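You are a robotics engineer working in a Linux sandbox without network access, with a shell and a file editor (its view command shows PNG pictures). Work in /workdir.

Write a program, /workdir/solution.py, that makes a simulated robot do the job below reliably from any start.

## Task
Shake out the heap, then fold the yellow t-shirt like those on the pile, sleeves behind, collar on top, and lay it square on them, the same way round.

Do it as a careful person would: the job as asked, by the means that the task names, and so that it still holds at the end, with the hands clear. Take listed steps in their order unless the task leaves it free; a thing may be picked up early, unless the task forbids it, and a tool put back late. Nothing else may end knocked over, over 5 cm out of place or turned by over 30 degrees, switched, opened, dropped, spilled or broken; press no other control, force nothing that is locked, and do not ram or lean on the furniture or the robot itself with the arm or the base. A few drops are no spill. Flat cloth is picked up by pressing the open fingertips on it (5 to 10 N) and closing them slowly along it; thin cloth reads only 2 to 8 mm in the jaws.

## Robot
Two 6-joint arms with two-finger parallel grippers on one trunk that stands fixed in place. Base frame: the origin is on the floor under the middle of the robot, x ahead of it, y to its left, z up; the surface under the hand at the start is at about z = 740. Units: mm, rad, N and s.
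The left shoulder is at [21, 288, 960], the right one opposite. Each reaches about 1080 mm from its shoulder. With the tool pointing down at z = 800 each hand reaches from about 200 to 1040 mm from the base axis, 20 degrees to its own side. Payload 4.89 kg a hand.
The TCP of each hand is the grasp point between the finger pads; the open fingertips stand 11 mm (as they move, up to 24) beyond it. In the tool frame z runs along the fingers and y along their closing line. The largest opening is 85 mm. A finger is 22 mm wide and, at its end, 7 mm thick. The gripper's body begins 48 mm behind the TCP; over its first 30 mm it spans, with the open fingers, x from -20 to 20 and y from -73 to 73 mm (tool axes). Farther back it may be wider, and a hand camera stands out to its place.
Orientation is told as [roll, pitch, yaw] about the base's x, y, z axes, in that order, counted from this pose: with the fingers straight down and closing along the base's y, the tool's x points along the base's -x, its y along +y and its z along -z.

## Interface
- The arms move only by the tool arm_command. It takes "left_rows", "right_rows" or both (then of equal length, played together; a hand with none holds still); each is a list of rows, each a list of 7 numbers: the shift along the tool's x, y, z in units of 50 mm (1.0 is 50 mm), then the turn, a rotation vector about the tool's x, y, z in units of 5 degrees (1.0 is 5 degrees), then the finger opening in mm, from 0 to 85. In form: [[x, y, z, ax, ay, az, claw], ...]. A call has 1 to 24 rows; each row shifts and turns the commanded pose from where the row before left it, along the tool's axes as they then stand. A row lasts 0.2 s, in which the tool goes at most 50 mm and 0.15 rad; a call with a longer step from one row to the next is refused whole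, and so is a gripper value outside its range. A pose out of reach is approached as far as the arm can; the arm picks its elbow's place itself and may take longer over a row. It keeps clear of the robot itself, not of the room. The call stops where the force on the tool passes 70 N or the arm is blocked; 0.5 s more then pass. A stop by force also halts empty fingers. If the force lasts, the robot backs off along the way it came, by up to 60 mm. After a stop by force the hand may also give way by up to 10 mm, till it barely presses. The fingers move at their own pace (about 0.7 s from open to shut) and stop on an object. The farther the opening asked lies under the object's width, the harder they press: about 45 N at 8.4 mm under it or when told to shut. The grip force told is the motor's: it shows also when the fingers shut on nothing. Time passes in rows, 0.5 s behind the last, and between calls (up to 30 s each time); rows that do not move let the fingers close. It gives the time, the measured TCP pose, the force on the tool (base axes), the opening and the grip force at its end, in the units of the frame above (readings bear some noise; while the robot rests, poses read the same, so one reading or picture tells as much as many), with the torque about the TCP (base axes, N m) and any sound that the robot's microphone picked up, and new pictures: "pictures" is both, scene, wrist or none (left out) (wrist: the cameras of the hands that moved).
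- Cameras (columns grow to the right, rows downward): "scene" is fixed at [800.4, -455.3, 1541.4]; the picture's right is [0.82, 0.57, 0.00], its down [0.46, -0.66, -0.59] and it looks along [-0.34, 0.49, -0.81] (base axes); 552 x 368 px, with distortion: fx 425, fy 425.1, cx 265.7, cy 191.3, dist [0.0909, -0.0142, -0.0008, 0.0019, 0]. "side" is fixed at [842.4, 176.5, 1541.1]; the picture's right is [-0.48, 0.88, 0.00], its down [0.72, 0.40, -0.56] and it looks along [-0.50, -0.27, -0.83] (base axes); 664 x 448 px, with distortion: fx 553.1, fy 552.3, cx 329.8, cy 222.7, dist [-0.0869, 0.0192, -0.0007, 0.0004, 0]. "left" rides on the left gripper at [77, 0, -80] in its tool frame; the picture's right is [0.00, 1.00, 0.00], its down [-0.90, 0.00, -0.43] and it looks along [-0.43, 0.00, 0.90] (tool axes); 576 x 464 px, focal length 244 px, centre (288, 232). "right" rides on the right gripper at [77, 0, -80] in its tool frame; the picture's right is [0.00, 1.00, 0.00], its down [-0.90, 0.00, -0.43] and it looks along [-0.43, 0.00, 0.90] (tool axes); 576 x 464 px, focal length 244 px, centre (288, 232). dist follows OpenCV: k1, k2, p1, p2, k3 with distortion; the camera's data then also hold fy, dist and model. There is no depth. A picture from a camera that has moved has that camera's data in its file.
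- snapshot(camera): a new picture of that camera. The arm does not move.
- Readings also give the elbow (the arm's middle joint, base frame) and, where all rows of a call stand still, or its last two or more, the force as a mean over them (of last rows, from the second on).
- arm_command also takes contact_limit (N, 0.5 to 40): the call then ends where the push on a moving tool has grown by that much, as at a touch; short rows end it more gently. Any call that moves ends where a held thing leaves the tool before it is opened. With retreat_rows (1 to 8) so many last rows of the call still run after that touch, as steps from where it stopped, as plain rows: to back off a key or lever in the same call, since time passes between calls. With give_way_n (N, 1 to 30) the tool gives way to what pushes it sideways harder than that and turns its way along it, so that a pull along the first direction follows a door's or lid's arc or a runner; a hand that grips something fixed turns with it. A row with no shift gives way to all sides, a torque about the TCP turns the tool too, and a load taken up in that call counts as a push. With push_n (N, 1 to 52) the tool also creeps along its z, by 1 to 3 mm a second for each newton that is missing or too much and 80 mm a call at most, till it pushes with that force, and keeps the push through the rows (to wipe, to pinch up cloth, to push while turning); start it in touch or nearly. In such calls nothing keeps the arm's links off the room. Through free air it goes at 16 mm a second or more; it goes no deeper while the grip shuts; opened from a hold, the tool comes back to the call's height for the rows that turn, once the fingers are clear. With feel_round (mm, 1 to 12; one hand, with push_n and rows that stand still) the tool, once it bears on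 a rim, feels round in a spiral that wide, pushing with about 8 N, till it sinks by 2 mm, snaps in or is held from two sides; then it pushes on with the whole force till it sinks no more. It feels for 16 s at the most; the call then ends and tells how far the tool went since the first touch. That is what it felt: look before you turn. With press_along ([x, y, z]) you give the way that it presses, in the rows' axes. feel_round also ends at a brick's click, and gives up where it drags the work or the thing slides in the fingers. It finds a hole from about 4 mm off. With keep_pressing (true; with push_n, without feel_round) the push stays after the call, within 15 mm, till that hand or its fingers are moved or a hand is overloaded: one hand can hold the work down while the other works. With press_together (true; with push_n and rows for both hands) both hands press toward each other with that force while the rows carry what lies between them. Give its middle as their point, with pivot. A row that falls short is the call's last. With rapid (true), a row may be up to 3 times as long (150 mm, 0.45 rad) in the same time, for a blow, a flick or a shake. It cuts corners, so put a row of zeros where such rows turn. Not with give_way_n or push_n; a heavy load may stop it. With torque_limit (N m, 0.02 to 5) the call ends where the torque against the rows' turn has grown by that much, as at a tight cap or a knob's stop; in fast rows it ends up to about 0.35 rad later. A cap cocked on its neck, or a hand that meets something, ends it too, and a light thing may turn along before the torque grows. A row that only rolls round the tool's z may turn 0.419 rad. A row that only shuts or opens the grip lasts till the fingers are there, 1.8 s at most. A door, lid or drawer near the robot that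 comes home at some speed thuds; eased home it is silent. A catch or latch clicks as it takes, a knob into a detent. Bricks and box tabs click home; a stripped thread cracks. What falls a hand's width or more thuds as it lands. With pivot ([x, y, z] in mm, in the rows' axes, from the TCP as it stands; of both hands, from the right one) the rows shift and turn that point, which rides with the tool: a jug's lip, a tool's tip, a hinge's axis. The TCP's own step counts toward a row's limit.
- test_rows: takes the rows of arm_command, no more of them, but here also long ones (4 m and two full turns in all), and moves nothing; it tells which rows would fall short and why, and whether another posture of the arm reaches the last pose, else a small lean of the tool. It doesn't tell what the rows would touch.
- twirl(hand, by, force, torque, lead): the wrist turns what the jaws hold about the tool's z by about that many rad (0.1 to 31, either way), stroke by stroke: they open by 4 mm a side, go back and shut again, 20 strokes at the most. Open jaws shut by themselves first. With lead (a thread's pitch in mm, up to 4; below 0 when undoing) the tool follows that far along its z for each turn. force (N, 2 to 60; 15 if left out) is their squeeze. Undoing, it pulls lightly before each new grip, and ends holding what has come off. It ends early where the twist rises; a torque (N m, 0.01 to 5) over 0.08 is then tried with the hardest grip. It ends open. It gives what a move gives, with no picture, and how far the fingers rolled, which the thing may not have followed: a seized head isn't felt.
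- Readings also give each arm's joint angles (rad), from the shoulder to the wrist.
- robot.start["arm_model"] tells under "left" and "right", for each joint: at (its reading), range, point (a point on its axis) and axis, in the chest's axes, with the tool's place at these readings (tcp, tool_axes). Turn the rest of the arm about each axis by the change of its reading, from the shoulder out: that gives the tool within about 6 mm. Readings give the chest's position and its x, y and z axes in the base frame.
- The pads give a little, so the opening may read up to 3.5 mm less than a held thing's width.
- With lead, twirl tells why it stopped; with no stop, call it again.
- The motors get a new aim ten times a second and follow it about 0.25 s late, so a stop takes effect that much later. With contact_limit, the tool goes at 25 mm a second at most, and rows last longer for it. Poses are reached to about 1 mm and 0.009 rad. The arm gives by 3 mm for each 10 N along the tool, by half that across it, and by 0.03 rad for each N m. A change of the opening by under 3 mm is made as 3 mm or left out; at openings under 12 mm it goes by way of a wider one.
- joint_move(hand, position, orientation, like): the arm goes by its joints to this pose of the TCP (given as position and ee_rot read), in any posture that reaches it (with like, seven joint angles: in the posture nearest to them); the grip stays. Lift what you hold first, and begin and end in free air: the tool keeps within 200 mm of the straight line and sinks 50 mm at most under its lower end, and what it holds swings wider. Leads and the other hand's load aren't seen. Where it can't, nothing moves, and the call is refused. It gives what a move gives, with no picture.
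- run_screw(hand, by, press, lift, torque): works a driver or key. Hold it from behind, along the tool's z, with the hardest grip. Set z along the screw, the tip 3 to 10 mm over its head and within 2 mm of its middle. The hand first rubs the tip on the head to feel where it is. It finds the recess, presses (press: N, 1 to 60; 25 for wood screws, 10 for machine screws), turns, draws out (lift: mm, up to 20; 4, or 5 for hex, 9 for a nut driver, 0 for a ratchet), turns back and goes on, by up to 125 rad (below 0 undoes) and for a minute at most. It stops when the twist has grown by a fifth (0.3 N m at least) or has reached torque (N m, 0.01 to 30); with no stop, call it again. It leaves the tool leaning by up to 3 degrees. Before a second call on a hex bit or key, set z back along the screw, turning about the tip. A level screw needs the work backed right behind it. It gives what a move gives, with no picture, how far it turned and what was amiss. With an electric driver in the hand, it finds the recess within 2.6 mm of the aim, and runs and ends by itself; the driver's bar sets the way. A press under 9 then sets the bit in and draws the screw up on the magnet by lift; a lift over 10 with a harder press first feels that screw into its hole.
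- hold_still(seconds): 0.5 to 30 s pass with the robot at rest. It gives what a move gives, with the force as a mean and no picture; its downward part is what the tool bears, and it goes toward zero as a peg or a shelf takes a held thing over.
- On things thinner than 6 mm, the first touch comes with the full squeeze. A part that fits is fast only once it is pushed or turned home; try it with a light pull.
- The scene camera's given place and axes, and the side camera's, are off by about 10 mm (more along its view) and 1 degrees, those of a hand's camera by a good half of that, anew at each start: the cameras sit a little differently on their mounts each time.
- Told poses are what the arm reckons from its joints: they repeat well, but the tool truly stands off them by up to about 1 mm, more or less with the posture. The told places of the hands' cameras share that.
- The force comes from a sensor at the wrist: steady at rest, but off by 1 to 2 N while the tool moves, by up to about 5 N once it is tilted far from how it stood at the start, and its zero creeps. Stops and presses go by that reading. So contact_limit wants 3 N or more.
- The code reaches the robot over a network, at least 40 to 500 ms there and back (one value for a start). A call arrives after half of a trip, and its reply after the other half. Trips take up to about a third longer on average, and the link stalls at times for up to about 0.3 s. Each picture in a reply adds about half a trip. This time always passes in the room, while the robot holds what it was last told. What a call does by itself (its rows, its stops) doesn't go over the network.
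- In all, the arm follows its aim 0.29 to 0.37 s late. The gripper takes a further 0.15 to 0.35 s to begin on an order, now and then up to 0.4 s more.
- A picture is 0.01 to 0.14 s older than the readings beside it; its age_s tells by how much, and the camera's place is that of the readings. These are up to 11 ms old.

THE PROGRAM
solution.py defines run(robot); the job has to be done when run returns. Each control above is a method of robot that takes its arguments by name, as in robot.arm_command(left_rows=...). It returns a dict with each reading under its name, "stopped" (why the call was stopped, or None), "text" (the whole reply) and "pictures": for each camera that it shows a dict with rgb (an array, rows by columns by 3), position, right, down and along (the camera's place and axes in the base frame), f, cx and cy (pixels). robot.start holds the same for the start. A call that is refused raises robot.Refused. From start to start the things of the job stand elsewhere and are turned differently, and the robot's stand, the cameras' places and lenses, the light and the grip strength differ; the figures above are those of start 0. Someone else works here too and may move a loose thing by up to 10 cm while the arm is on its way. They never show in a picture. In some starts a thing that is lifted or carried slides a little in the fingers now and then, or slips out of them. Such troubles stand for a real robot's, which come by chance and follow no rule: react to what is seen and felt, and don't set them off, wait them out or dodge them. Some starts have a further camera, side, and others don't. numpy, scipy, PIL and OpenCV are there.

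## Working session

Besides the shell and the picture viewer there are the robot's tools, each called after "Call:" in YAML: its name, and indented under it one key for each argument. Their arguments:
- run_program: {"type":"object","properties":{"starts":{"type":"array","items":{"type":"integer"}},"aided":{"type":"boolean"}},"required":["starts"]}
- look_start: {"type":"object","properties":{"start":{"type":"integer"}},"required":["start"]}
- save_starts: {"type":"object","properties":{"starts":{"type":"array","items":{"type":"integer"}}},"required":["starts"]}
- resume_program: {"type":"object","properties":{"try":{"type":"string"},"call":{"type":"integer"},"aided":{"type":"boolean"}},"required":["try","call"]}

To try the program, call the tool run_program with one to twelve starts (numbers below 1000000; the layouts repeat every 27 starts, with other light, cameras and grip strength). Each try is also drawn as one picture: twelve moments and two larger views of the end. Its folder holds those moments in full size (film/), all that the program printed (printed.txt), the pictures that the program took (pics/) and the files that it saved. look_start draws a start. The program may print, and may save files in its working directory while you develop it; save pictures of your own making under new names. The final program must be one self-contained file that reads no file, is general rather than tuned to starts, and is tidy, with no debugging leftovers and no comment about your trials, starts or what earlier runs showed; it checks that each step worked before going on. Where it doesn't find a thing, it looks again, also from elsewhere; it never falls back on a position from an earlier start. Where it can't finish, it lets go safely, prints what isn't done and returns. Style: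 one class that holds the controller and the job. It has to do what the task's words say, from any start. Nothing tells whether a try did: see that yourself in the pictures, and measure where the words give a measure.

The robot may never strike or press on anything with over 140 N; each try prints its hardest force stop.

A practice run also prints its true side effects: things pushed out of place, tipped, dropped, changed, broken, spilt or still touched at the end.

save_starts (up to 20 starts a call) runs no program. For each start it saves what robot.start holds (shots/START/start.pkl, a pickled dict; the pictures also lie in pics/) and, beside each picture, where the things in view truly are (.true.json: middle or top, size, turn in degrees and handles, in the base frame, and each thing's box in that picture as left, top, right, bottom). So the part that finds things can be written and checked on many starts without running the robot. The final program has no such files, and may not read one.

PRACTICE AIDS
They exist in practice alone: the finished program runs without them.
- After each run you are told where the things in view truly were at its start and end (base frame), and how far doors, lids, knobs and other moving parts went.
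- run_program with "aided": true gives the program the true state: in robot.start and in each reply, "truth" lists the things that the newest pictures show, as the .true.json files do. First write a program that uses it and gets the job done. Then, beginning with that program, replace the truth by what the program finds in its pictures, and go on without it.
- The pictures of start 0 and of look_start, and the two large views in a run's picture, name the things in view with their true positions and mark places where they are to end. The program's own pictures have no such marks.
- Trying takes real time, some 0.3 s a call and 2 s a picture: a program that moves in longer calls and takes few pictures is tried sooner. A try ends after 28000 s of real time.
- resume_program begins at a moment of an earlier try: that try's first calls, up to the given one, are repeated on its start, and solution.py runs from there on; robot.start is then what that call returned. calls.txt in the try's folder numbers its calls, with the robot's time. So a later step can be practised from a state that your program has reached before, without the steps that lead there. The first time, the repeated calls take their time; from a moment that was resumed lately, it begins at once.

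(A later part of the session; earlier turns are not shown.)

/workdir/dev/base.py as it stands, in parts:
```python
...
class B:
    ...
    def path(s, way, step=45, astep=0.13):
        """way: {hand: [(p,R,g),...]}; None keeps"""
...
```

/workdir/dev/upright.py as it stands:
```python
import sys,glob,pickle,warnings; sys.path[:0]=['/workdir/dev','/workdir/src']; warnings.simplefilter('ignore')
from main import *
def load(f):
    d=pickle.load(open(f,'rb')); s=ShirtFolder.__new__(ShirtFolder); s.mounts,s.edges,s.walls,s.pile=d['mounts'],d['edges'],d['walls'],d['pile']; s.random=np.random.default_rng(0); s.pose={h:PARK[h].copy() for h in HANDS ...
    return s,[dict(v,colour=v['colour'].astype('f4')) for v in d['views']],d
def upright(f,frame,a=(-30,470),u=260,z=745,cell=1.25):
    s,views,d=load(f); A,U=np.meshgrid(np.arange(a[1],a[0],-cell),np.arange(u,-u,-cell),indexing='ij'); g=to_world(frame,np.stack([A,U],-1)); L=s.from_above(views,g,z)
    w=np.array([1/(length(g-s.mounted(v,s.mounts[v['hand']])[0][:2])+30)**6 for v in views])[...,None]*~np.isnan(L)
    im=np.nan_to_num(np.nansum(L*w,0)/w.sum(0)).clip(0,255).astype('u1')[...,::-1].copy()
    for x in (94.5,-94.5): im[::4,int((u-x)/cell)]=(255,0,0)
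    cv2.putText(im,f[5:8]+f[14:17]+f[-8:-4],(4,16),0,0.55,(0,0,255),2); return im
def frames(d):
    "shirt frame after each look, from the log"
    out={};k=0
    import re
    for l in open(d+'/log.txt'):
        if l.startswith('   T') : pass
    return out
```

View /workdir/tmp/v.jpg

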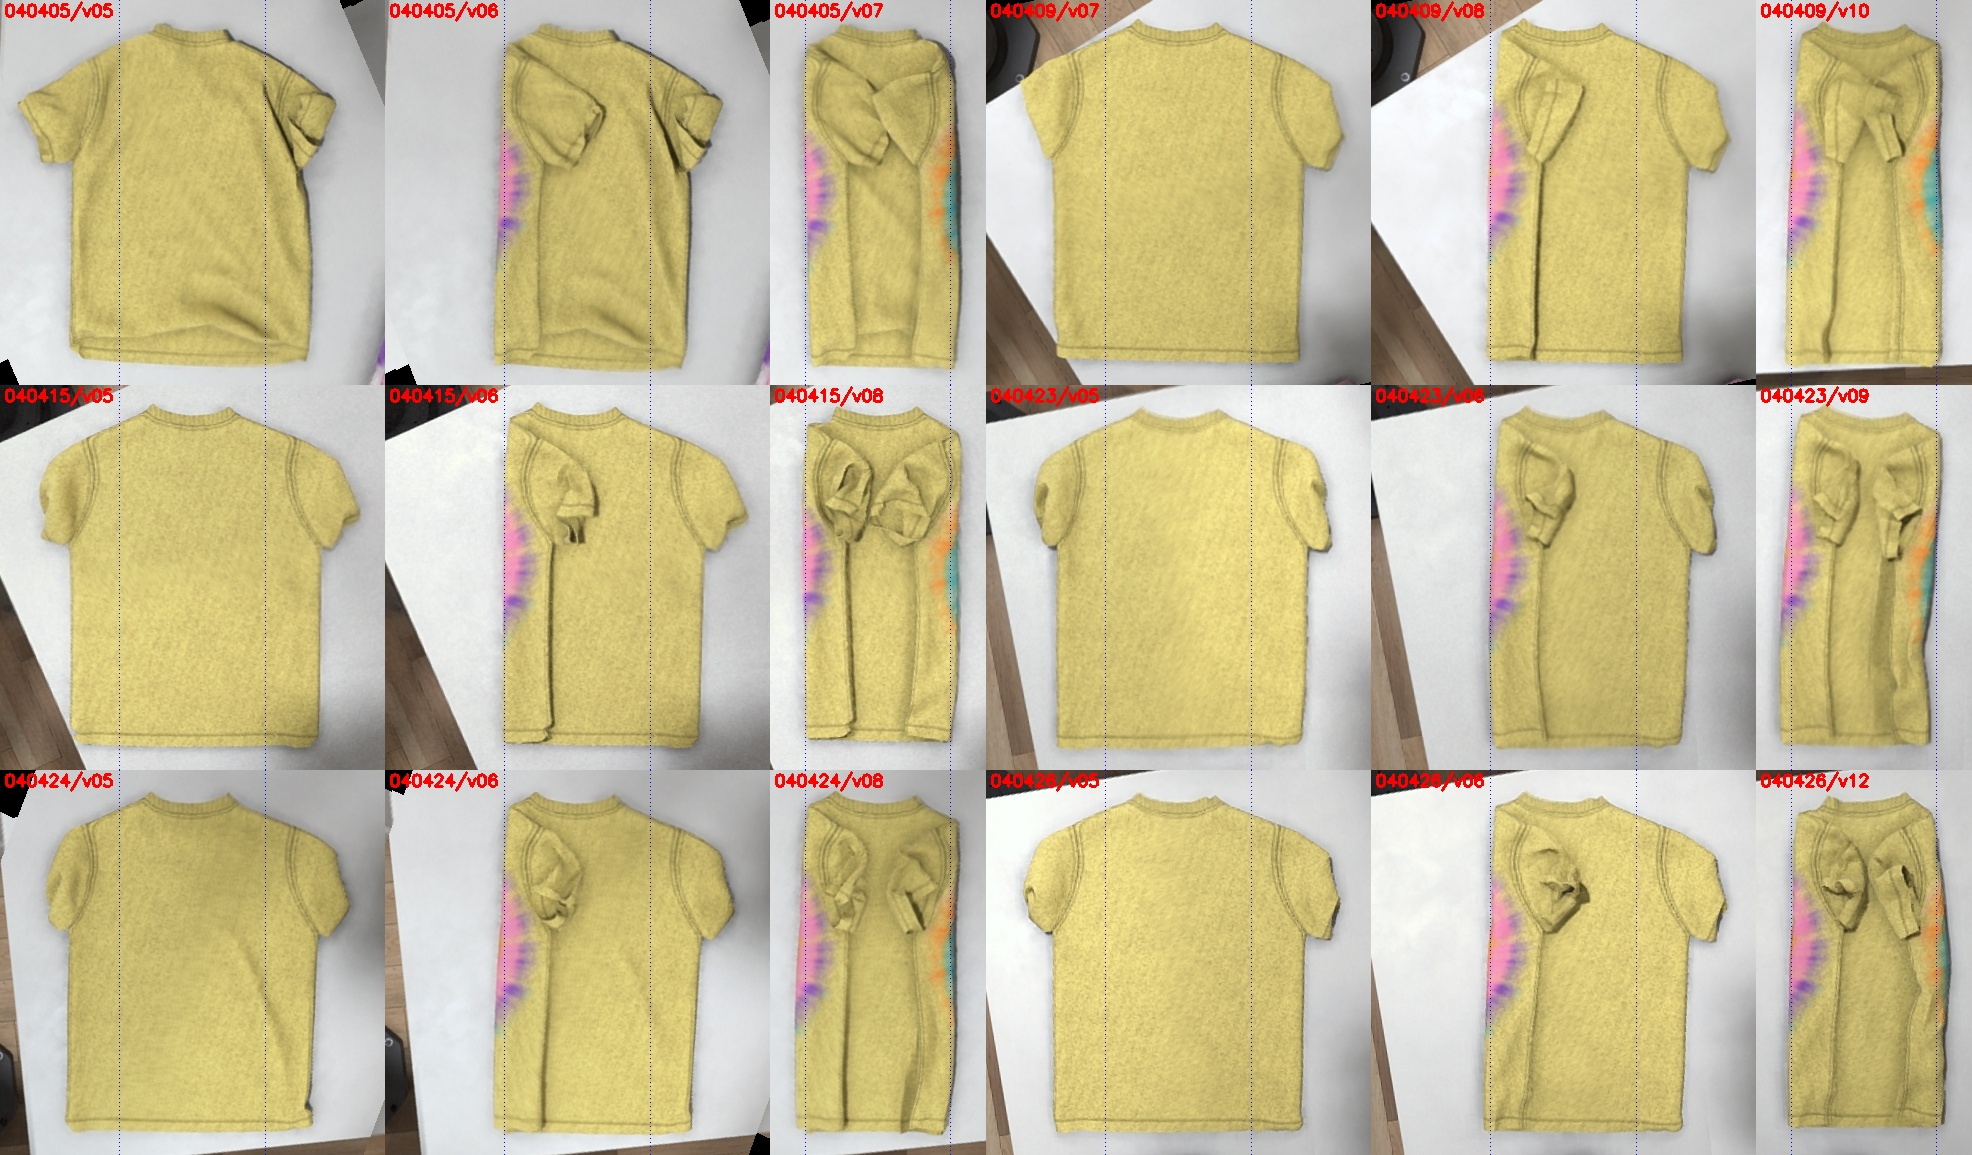

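```bash
cd /workdir; python3 - <<'E'
import sys; sys.path.insert(0,'/workdir/dev')
from upright import *
rows=[]
for n,c in ((407,(930,330)),(423,(860,330)),(426,(900,310))):
    ims=[upright(f,np.r_[c,0.0],a=(-300,260),u=270,cell=2.2,z=760) for f in sorted(glob.glob(f'runs/040_start{n}/v*.pkl'))[:8]]
    rows.append(np.hstack(ims))
W=max(r.shape[1] for r in rows); A=np.vstack([np.pad(r,((0,3),(0,W-r.shape[1]),(0,0))) for r in rows])
F=[cv2.resize(cv2.imread(f),(W//4,W//4*2//3)) for f in sorted(glob.glob('runs/040_start407/film/*'))[3:11]]
B=np.vstack([np.hstack(F[:4]),np.hstack(F[4:])]); cv2.imwrite('tmp/v.jpg',np.vstack([A[:,:B.shape[1]],B]))
E
grep -v "fit" runs/040_start407/log.txt | sed -n 18,62p | cut -c1-150
```

```text
> pinch (after call 28)
#29 t=50 real=7 n=19 l [639, 547, 904] g=36.4 F=0 r [456, 432, 905] g=36.0 F=1 rapid 
#30 t=52 real=12 n=5 l [637, 551, 770] g=36.4 F=2 r [458, 436, 772] g=36.0 F=0 
#31 t=54 real=36 n=4 l [637, 551, 770] g=4.0 F=7 r [459, 438, 767] g=2.3 F=8 push_n 
< pinch True
#32 t=59 real=77 n=14 l [515, 569, 1173] g=4.0 F=1 r [400, 388, 1168] g=2.3 F=1 
#33 t=64 real=66 n=21 l [570, 650, 1173] g=4.0 F=1 r [345, 316, 1172] g=2.3 F=1 contact_limit 
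#34 t=66 real=31 n=6 l [396, 668, 1173] g=3.6 F=0 r [331, 279, 1172] g=2.3 F=1 
#35 t=70 real=53 n=12 l [396, 668, 1173] g=3.6 F=0 r [331, 279, 1172] g=2.3 F=0 rapid 
> set_down (after call 36)
#37 t=76 real=52 n=16 l [813, 594, 772] g=3.6 F=4 r [736, 204, 771] g=2.3 F=1 
#38 t=78 real=25 n=1 l [813, 594, 772] g=21.6 F=4 r [736, 204, 771] g=22.4 F=1 
#39 t=80 real=15 n=4 l [849, 588, 770] g=21.6 F=0 r [771, 198, 769] g=22.4 F=5 
#40 t=82 real=10 n=4 l [848, 588, 903] g=21.6 F=0 r [772, 198, 899] g=22.4 F=2 
< set_down True
#41 t=86 real=4 n=14 l [597, 494, 1134] g=85.2 F=0 r [430, -559, 1085] g=85.2 F=1 rapid 
#44 t=91 real=3 n=12 l [599, 373, 1134] g=85.2 F=1 r [430, -560, 1083] g=85.2 F=1 rapid 
   T [[540, 646, 742], [479, 346, 742], [757, 200, 748], [807, 610, 743], [660, 433, 743]] box [[769, 193], [825, 603], [540, 646], [472, 340]] 793.0 
> find_hem (after call 46)
< find_hem [500.  493.   -0.2]
> body_lies_flat (after call 46)
< body_lies_flat False
> plan_lay (after call 46)
< ([np.True_], True, True) (array([810., 350., 160.]), np.float64(28.9))
> shake_and_lay (after call 46)
> pinch (after call 46)
#47 t=105 real=11 n=17 l [536, 641, 903] g=35.6 F=0 r [471, 345, 903] g=36.0 F=1 rapid 
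#48 t=108 real=10 n=5 l [536, 641, 768] g=35.6 F=0 r [471, 345, 768] g=36.0 F=0 
#49 t=110 real=23 n=4 l [536, 642, 766] g=2.0 F=7 r [471, 344, 766] g=2.0 F=7 push_n 
< pinch True
#50 t=115 real=72 n=19 l [407, 648, 1221] g=2.0 F=2 r [305, 363, 1222] g=2.0 F=1 
#51 t=118 real=49 n=12 l [407, 648, 1222] g=2.0 F=2 r [304, 364, 1222] g=1.6 F=1 rapid 
> set_down (after call 52)
#53 t=126 real=67 n=18 l [852, 496, 773] g=2.0 F=2 r [744, 205, 771] g=1.6 F=0 
#54 t=127 real=16 n=1 l [852, 496, 773] g=22.0 F=2 r [744, 205, 772] g=22.0 F=1 
#55 t=129 real=14 n=4 l [890, 482, 768] g=22.0 F=1 r [782, 189, 766] g=21.6 F=2 
#56 t=131 real=3 n=4 l [890, 482, 901] g=22.0 F=0 r [783, 188, 898] g=21.6 F=1 
< set_down True
#57 t=136 real=5 n=14 l [632, 354, 1133] g=84.8 F=0 r [432, -559, 1084] g=85.2 F=0 rapid 
#60 t=141 real=5 n=12 l [632, 476, 1133] g=84.8 F=1 r [431, -561, 1084] g=85.2 F=0 rapid 
   T [[853, 497, 749], [752, 213, 745], [407, 274, 748], [561, 667, 758], [401, 484, 742]] box [[759, 204], [857, 492], [561, 667], [404, 263]] 770.0 
> find_hem (after call 62)
< find_hem [810.2 344.4   2.8]
> body_lies_flat (after call 62)
< body_lies_flat True
```

View /workdir/tmp/v.jpg

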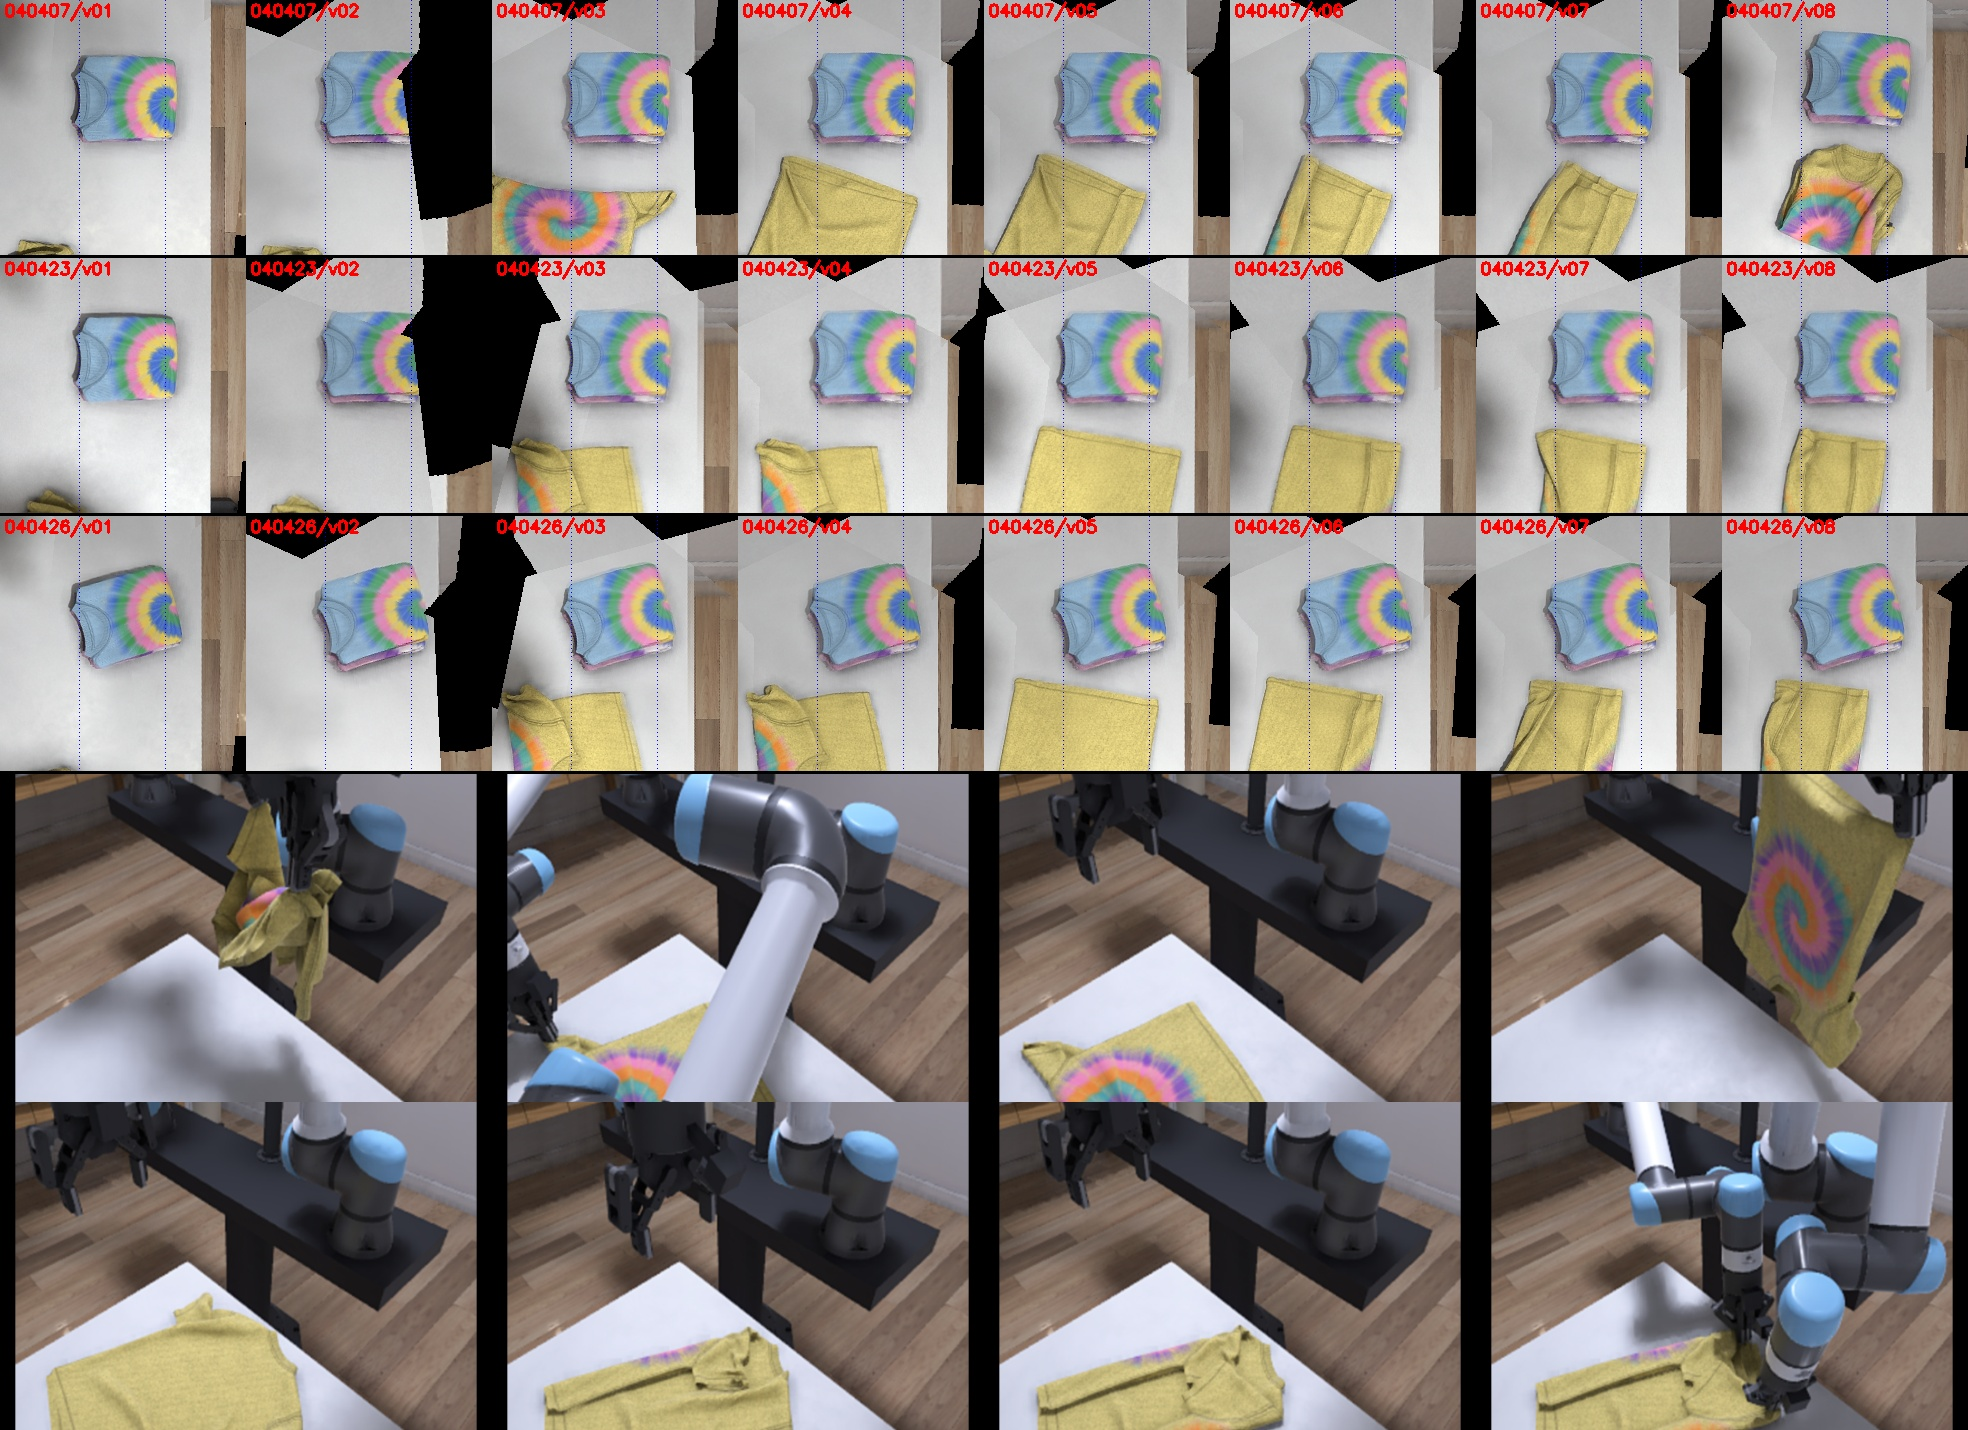

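```bash
cd /workdir; wc -l src/main.py; sed -n 1,330p src/main.py
```

```text
1302 src/main.py
"""Shake out a heaped T-shirt, fold it, and lay it on the pile of folded shirts.

Lengths are in mm and angles in rad.
A pose is [x, y, z, yaw, lean x, lean y, opening], told for the tips of the shut fingers.
A station is a pose with an eighth number: how far the hand may lean from it to stay in reach.
A track is the list of stations that one hand goes through.
A frame is [x, y, heading]; a shirt's frame lies mid-hem (or mid-fold) and heads for the collar.
A grip on the folded shirt is (hand, side of the corner, skew of the fingers, roll of the hand).
A stage is a frame of the folded shirt, then the hand's way back, its height and its opening.
"""
import itertools
import warnings

import cv2
import numpy as np
from scipy import ndimage
from scipy.optimize import least_squares
from scipy.spatial.distance import cdist
from scipy.spatial.transform import Rotation

HANDS = ('left', 'right')
SIDE = {'left': 1, 'right': -1}
BASE = {hand: np.array([60.0, 420.0 * SIDE[hand], 960.0]) for hand in HANDS}
PARK = {hand: np.array([430.0, 560.0 * SIDE[hand], 1060, 0, 0, 0, 85]) for hand in HANDS}
UP = np.array([0.0, 0.0, 1.0])
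POINTING_DOWN = np.diag([-1.0, 1.0, -1.0])
FINGERTIP = 24.0
HAND_BALLS = np.array([
    (0, 0, -16, 24), (0, 0, -49, 32), (0, 35, -84, 30), (0, -35, -84, 30), (77, 0, -109, 28),
    (-48, 0, -124, 26), (0, 0, -124, 44), (0, 0, -164, 44), (0, 0, -214, 46), (0, 0, -266, 48),
    (0, 0, -314, 46)], float)
LEANS = np.array([(0.0, 0.0)] + [
    (size * np.cos(turn), size * np.sin(turn))
    for size, count in ((0.2, 8), (0.4, 8), (0.6, 12), (0.85, 12), (1.1, 12))
    for turn in np.arange(count) * 2 * np.pi / count])
HARMLESS_STOPS = ('left the tool', 'as was asked', 'near the other arm')
PRESSED, LANDING, FREE = 0.0, 0.45, 1.0
FINGERS_IN_PICTURE = np.array([
    (0, 335), (90, 325), (145, 262), (230, 262), (240, 330), (228, 392), (348, 392), (336, 330),
    (346, 262), (431, 262), (486, 325), (576, 335), (576, 464), (0, 464)])

TABLE = 740.0
CRUISE = 140.0
CELL = 2.0
YELLOW, BLUE = 54, 210
PALE_BAND = cv2.getStructuringElement(cv2.MORPH_ELLIPSE, (13, 13))

HALF_WIDTH = 154.0
LENGTH = 436.0
HEM_CORNER = np.array([18.0, HALF_WIDTH])
CUFF = np.array([320.0, 210.0])
HEM_EDGES = [[(110, HALF_WIDTH), (0, HALF_WIDTH), (0, -HALF_WIDTH), (110, -HALF_WIDTH)]]
BODY_EDGES = [[(220, HALF_WIDTH + 4), (0, HALF_WIDTH), (0, -HALF_WIDTH), (220, -HALF_WIDTH - 4)]]
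FLAT_OUTLINE = [(0, HALF_WIDTH), CUFF, (LENGTH, 50), (LENGTH, -50), CUFF * (1, -1), (0, -HALF_WIDTH)]

JAW = 36.0
CORNER_INSET = 18.0
HEM_INSET = -2.0
HEM_HOLD = 14.0
CUFF_INSET = 8.0
SHOULDER_INSET = 10.0
SHOULDER_HOLD = 74.0
SHOULDER_LANDING = -28.0
CUFF_SPAN = 400.0
ARC = ((0.15, 0.33), (0.5, 0.42), (0.85, 0.24))
SWEEP = (45.0, 6.0, 0.0)
LAND_LEAN = 0.4
SOLO_COST = 8.0
SOLO_FIRST = 0
JUT = 17.0
SLIDE_COST = 5.0
SLIDE_PUSH = 3.5
PUSH_COST = 2.0
SCOOP_JAW = 46.0
SCOOP_LEAN = 0.8
SCOOP_RUN = 50.0
SCOOP_INSET = 27.0
SCOOP_SKEWS = (0.6, 0.9, 0.3, 1.2, 0.0, -0.3)
SLANTS = np.array([(SCOOP_LEAN + more, aside) for more in (0, 0.15, 0.3, -0.15, -0.3, -0.45, -0.6)
                   for aside in (0, 0.12, -0.12, 0.25, -0.25, 0.4, -0.4)])
DIAGONAL = np.array([230.0, -185.0])
CLIMB = ((1.08, 25), (0.85, 70), (0.6, 90), (0.35, 93), (0.16, 78), (0.05, 44), (0, 22))
RETREAT = ((0, 28), (26, 28), (52, 28), (56, 120))
MAX_LAYS = 5
MAX_PINCHES = 4
SHAKES = 3
SETTLE = 2.0


def wrap(angle):
    return (angle + np.pi) % (2 * np.pi) - np.pi


def heading(vector):
    return np.arctan2(vector[..., 1], vector[..., 0])


def direction(angle):
    return np.stack([np.cos(angle), np.sin(angle)], -1)


def length(vector):
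    return np.linalg.norm(vector, axis=-1)


def turned(points, angle):
    x, y = np.moveaxis(np.asarray(points, float), -1, 0)
    cos, sin = np.cos(angle), np.sin(angle)
    return np.stack([x * cos - y * sin, x * sin + y * cos], -1)


def to_world(frame, points):
    return frame[..., :2] + turned(points, frame[..., 2])


def to_frame(frame, points):
    return turned(points - frame[:2], -frame[2])


def dotted(lines, spacing):
    """Points about `spacing` apart along each of these polylines."""
    pieces = [np.linspace(a, b, int(length(b - a) / spacing) + 1, endpoint=False)
              for line in lines for a, b in zip(np.array(line[:-1]), np.array(line[1:]))]
    return np.vstack(pieces)


def grid_around(centre, reach, cell):
    steps = np.arange(-reach, reach, cell)
    return np.stack(np.meshgrid(centre[0] + steps, centre[1] + steps), -1)


def leaning(lean):
    return Rotation.from_rotvec(np.c_[lean[:, 1], -lean[:, 0], np.zeros(len(lean))])


def tool_axes(poses):
    yaw = Rotation.from_rotvec(np.outer(poses[:, 3], UP))
    return (leaning(poses[:, 4:6]) * yaw).as_matrix() @ POINTING_DOWN


class ShirtFolder:
    """Drives the two arms and does the job."""

    def __init__(self, robot):
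        self.robot = robot
        self.state = robot.start
        self.pose = {hand: PARK[hand].copy() for hand in HANDS}
        self.mounts = {hand: np.zeros(6) for hand in HANDS}
        self.edges = np.zeros((0, 3))
        self.walls = np.zeros((0, 3))
        self.pile = None
        self.shirt_place = None
        self.random = np.random.default_rng(0)
        self.read_poses()

    # ------------------------------------------------------------------ the arms and their room

    def arm(self, hand, poses):
        """For each pose: the arm's margin to its limits and the room, and balls that cover it."""
        base, side = BASE[hand], SIDE[hand]
        axes = tool_axes(poses)
        wrist = poses[:, :3] - (242 + FINGERTIP) * axes[:, :, 2]
        away = (wrist - base)[:, :2]
        swing = heading(away) + side * np.arcsin(np.minimum(134 / length(away), 1))
        outward = np.c_[direction(swing), np.zeros(len(poses))]
        across = np.cross(UP, outward)
        link = np.cross(axes[:, :, 2], across)
        link /= length(link)[:, None]
        joint = wrist - 100 * link
        radius, rise = ((joint - base) * outward).sum(1), joint[:, 2] - base[2]
        span = np.hypot(radius, rise)
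        bend = np.arccos(np.clip((425 ** 2 + span ** 2 - 392 ** 2) / (850 * span), -1, 1))
        pitch = (np.arctan2(rise, radius) + bend)[:, None]
        upper = 425 * (np.cos(pitch) * outward + np.sin(pitch) * UP)
        offset = side * across
        forearm, elbow = joint + 127 * offset, base + upper - 7 * offset
        centres = [poses[:, :3] + axes @ ball[:3] for ball in HAND_BALLS]
        centres += [joint, joint - 45 * link, joint + 63 * offset, forearm, forearm + 35 * offset]
        centres += [forearm + (elbow - forearm) * part for part in (0.2, 0.4, 0.6, 0.8, 1)]
        centres += [base - 138 * offset + upper * part for part in (0, 0.2, 0.4, 0.6, 0.8, 1)]
        sizes = np.r_[HAND_BALLS[:, 3], 48, 46, 46, 50, 48, 50, 54, 60, 60, 70, 90, 78, 72, 80, 92, 96]
        centres = np.stack(centres, 1)
        near, size = centres[:, :16], sizes[:16]
        roll = np.arctan2((axes[:, :, 1] * link).sum(1), -(axes[:, :, 0] * link).sum(1))
        floor = np.full(near.shape[:2], TABLE)
        if self.pile:
            floor[self.from_pile(near[..., :2]) < size] = self.pile['top']
        margins = [
            802 - span, span - 215, radius - 178, 100 * (2.9 - abs(roll)),
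            100 * (3.3 - abs(poses[:, 3] - swing)),
            (near[..., 0] - size - np.where(near[..., 2] < 900, 170, 65)).min(1),
            2 * (near[..., 2] - size - floor)[:, 2:].min(1)]
        for wall in self.walls:
            margins.append((wall[2] - 25 - centres[..., :2] @ wall[:2] - sizes).min(1))
        return np.min(margins, 0), np.dstack([centres, np.tile(sizes, (len(poses), 1))])

    @staticmethod
    def gaps(balls, others):
        """The clearance between each posture of one arm and each posture of the other."""
        a, b = balls.reshape(-1, 4), others.reshape(-1, 4)
        gaps = cdist(a[:, :3], b[:, :3]) - a[:, 3:] - b[:, 3]
        return gaps.reshape(len(balls), -1, len(others), others.shape[1]).min((1, 3))

    def margin(self, paths, rest):
        """The least margin along these paths, while a hand with none stays at its rest."""
        count = len(next(iter(paths.values())))
        (margins, left), (others, right) = [
            self.arm(hand, paths.get(hand, np.tile(rest[hand], (count, 1)))) for hand in HANDS]
        apart = length(left[:, :, None, :3] - right[:, None, :, :3])
        gaps = apart - left[:, :, None, 3] - right[:, None, :, 3]
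        return min(margins.min(), others.min(), gaps.min())

    def is_clear(self, plan):
        """Whether the plan is safe also between its stations, with an idle hand parked."""
        paths = {hand: np.linspace(poses[:-1], poses[1:], 4).reshape(-1, 7)
                 for hand, poses in plan.items()}
        return self.margin(paths, PARK) > -9

    def from_edges(self, points):
        """How far these points lie inside the table's edges."""
        return (self.edges[:, 2] - points @ self.edges[:, :2].T).min(-1)

    def from_pile(self, points):
        """How far these points lie outside the pile."""
        size = self.pile['size']
        beyond = abs(to_frame(self.pile['frame'], points) - (size[0] / 2, 0)) - size / 2
        return length(np.maximum(beyond, 0)) + np.minimum(beyond.max(-1), 0)

    # ------------------------------------------------------------------ moving

    def read_poses(self):
        """Take the commanded poses from the readings."""
        for hand in HANDS:
            turn = Rotation.from_euler('xyz', self.state[hand + '_ee_rot'])
            fingers = -turn.apply(UP)
            tip = np.array(self.state[hand + '_position']) + FINGERTIP * fingers
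            lean = fingers[:2] / np.sinc(np.arccos(min(-fingers[2], 1)) / np.pi)
            yaw = heading((leaning(lean[None]).inv() * turn).apply((1, 0, 0))[0])
            before = self.pose[hand][3]
            self.pose[hand] = np.r_[tip, before + wrap(yaw - before), lean, self.pose[hand][6]]

    def holds(self, hand):
        return self.pose[hand][6] == 0 and 0.9 < self.state[hand + '_finger_gap'] < 40

    def command(self, paths, **options):
        """One call with a row for each pose. Tells whether it ran to its end."""
        for hand, path in paths.items():
            poses = np.vstack([self.pose[hand], path])
            axes = tool_axes(poses)
            back = axes[:-1].transpose(0, 2, 1)
            shifts = back @ np.diff(poses[:, :3] - FINGERTIP * axes[:, :, 2], axis=0)[..., None]
            turns = Rotation.from_matrix(back @ axes[1:]).as_rotvec()
            rows = np.c_[shifts[..., 0] / 50, np.degrees(turns) / 5, path[:, 6]]
            options[hand + '_rows'] = rows.tolist()
        self.state = self.robot.arm_command(**options)
        self.pose.update({hand: path[-1].copy() for hand, path in paths.items()})
        stopped = self.state['stopped'] or ''
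        if not stopped and 'out of reach' not in self.state['text']:
            return True
        self.read_poses()
        if stopped and not any(words in stopped for words in HARMLESS_STOPS):
            raise RuntimeError(stopped)
        return False

    def in_rows(self, ways, step, turn):
        """Cut the hands' ways into rows that they play together."""
        ways = {hand: np.vstack([self.pose[hand], np.array(way)[:, :7]])
                for hand, way in ways.items()}
        moves = np.array([np.diff(way, axis=0) for way in ways.values()])
        turns = abs(moves[..., 3]) + length(moves[..., 4:6])
        counts = np.maximum(length(moves[..., :3]) / step, turns / turn).max(0).astype(int) + 1
        paths = {}
        for hand, way in ways.items():
            paths[hand] = np.vstack([np.linspace(np.r_[a[:6], b[6]], b, count + 1)[1:]
                                     for a, b, count in zip(way, way[1:], counts)])
        return paths

    def glide(self, ways, step=40, turn=0.14, **options):
        """Go through these poses. If cloth slips out on the way, the hands go on without it."""
        paths = self.in_rows(ways, step, turn)
        now = self.margin({'left': self.pose['left'][None]}, self.pose)
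        if self.margin(paths, self.pose) < min(-16, now - 2):
            raise RuntimeError('the way is not clear')
        setbacks = 0
        while len(next(iter(paths.values()))):
            part = {hand: path[:24] for hand, path in paths.items()}
            if self.command(part, **options):
                paths = {hand: path[24:] for hand, path in paths.items()}
                continue
            if 'contact_limit' in options:
                return
            off = sum(length(part[hand][:, :3] - self.pose[hand][:3]) for hand in part)
            rest = {hand: path[off.argmin():] for hand, path in paths.items()}
            setbacks += 1
            if all(length(path[-1, :3] - self.pose[hand][:3]) < 3 * setbacks
                   for hand, path in paths.items()):
                return
            if setbacks > 6:
                raise RuntimeError('a pose was out of reach')
            if setbacks > 1:
                for hand, path in rest.items():
                    aside = self.pose[hand].copy()
                    aside[:4] += self.random.uniform((-15, -15, 0, -0.2), (15, 15, 20, 0.2))
                    rest[hand] = np.vstack([aside, path])
            paths = self.in_rows(rest, step, turn)

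    @staticmethod
    def swing(hand, start, end):
        """Poses on an arc round the arm's base."""
        base, ends = BASE[hand][:2], []
        for pose in (start, end):
            angle = heading(pose[:2] - base)
            ends.append(np.r_[length(pose[:2] - base), angle, pose[2:4], turned(pose[4:6], -angle)])
        way = np.linspace(*ends, 13)[1:]
        return np.c_[base + way[:, :1] * direction(way[:, 1]), way[:, 2:4],
                     turned(way[:, 4:6], way[:, 1]), np.full(len(way), end[6])]

    def routes(self, goal):
        """Routes for both hands: straight, by turns, by way of parking, then by random detours."""
        now = dict(self.pose)
        yield [now, goal]
        for hand in HANDS:
            yield [now, {**now, hand: goal[hand]}, goal]
        for first, second in itertools.product(HANDS, HANDS):
            yield [now, {**now, first: PARK[first]}, PARK, {**PARK, second: goal[second]}, goal]
        for _ in range(150):
            via = {}
            for hand in HANDS:
                via[hand] = self.swing(hand, now[hand], goal[hand])[self.random.integers(12)]
                via[hand][:6] += self.random.uniform(-1, 1, 6) * (120, 120, 0, 0.5, 0.3, 0.3)
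```

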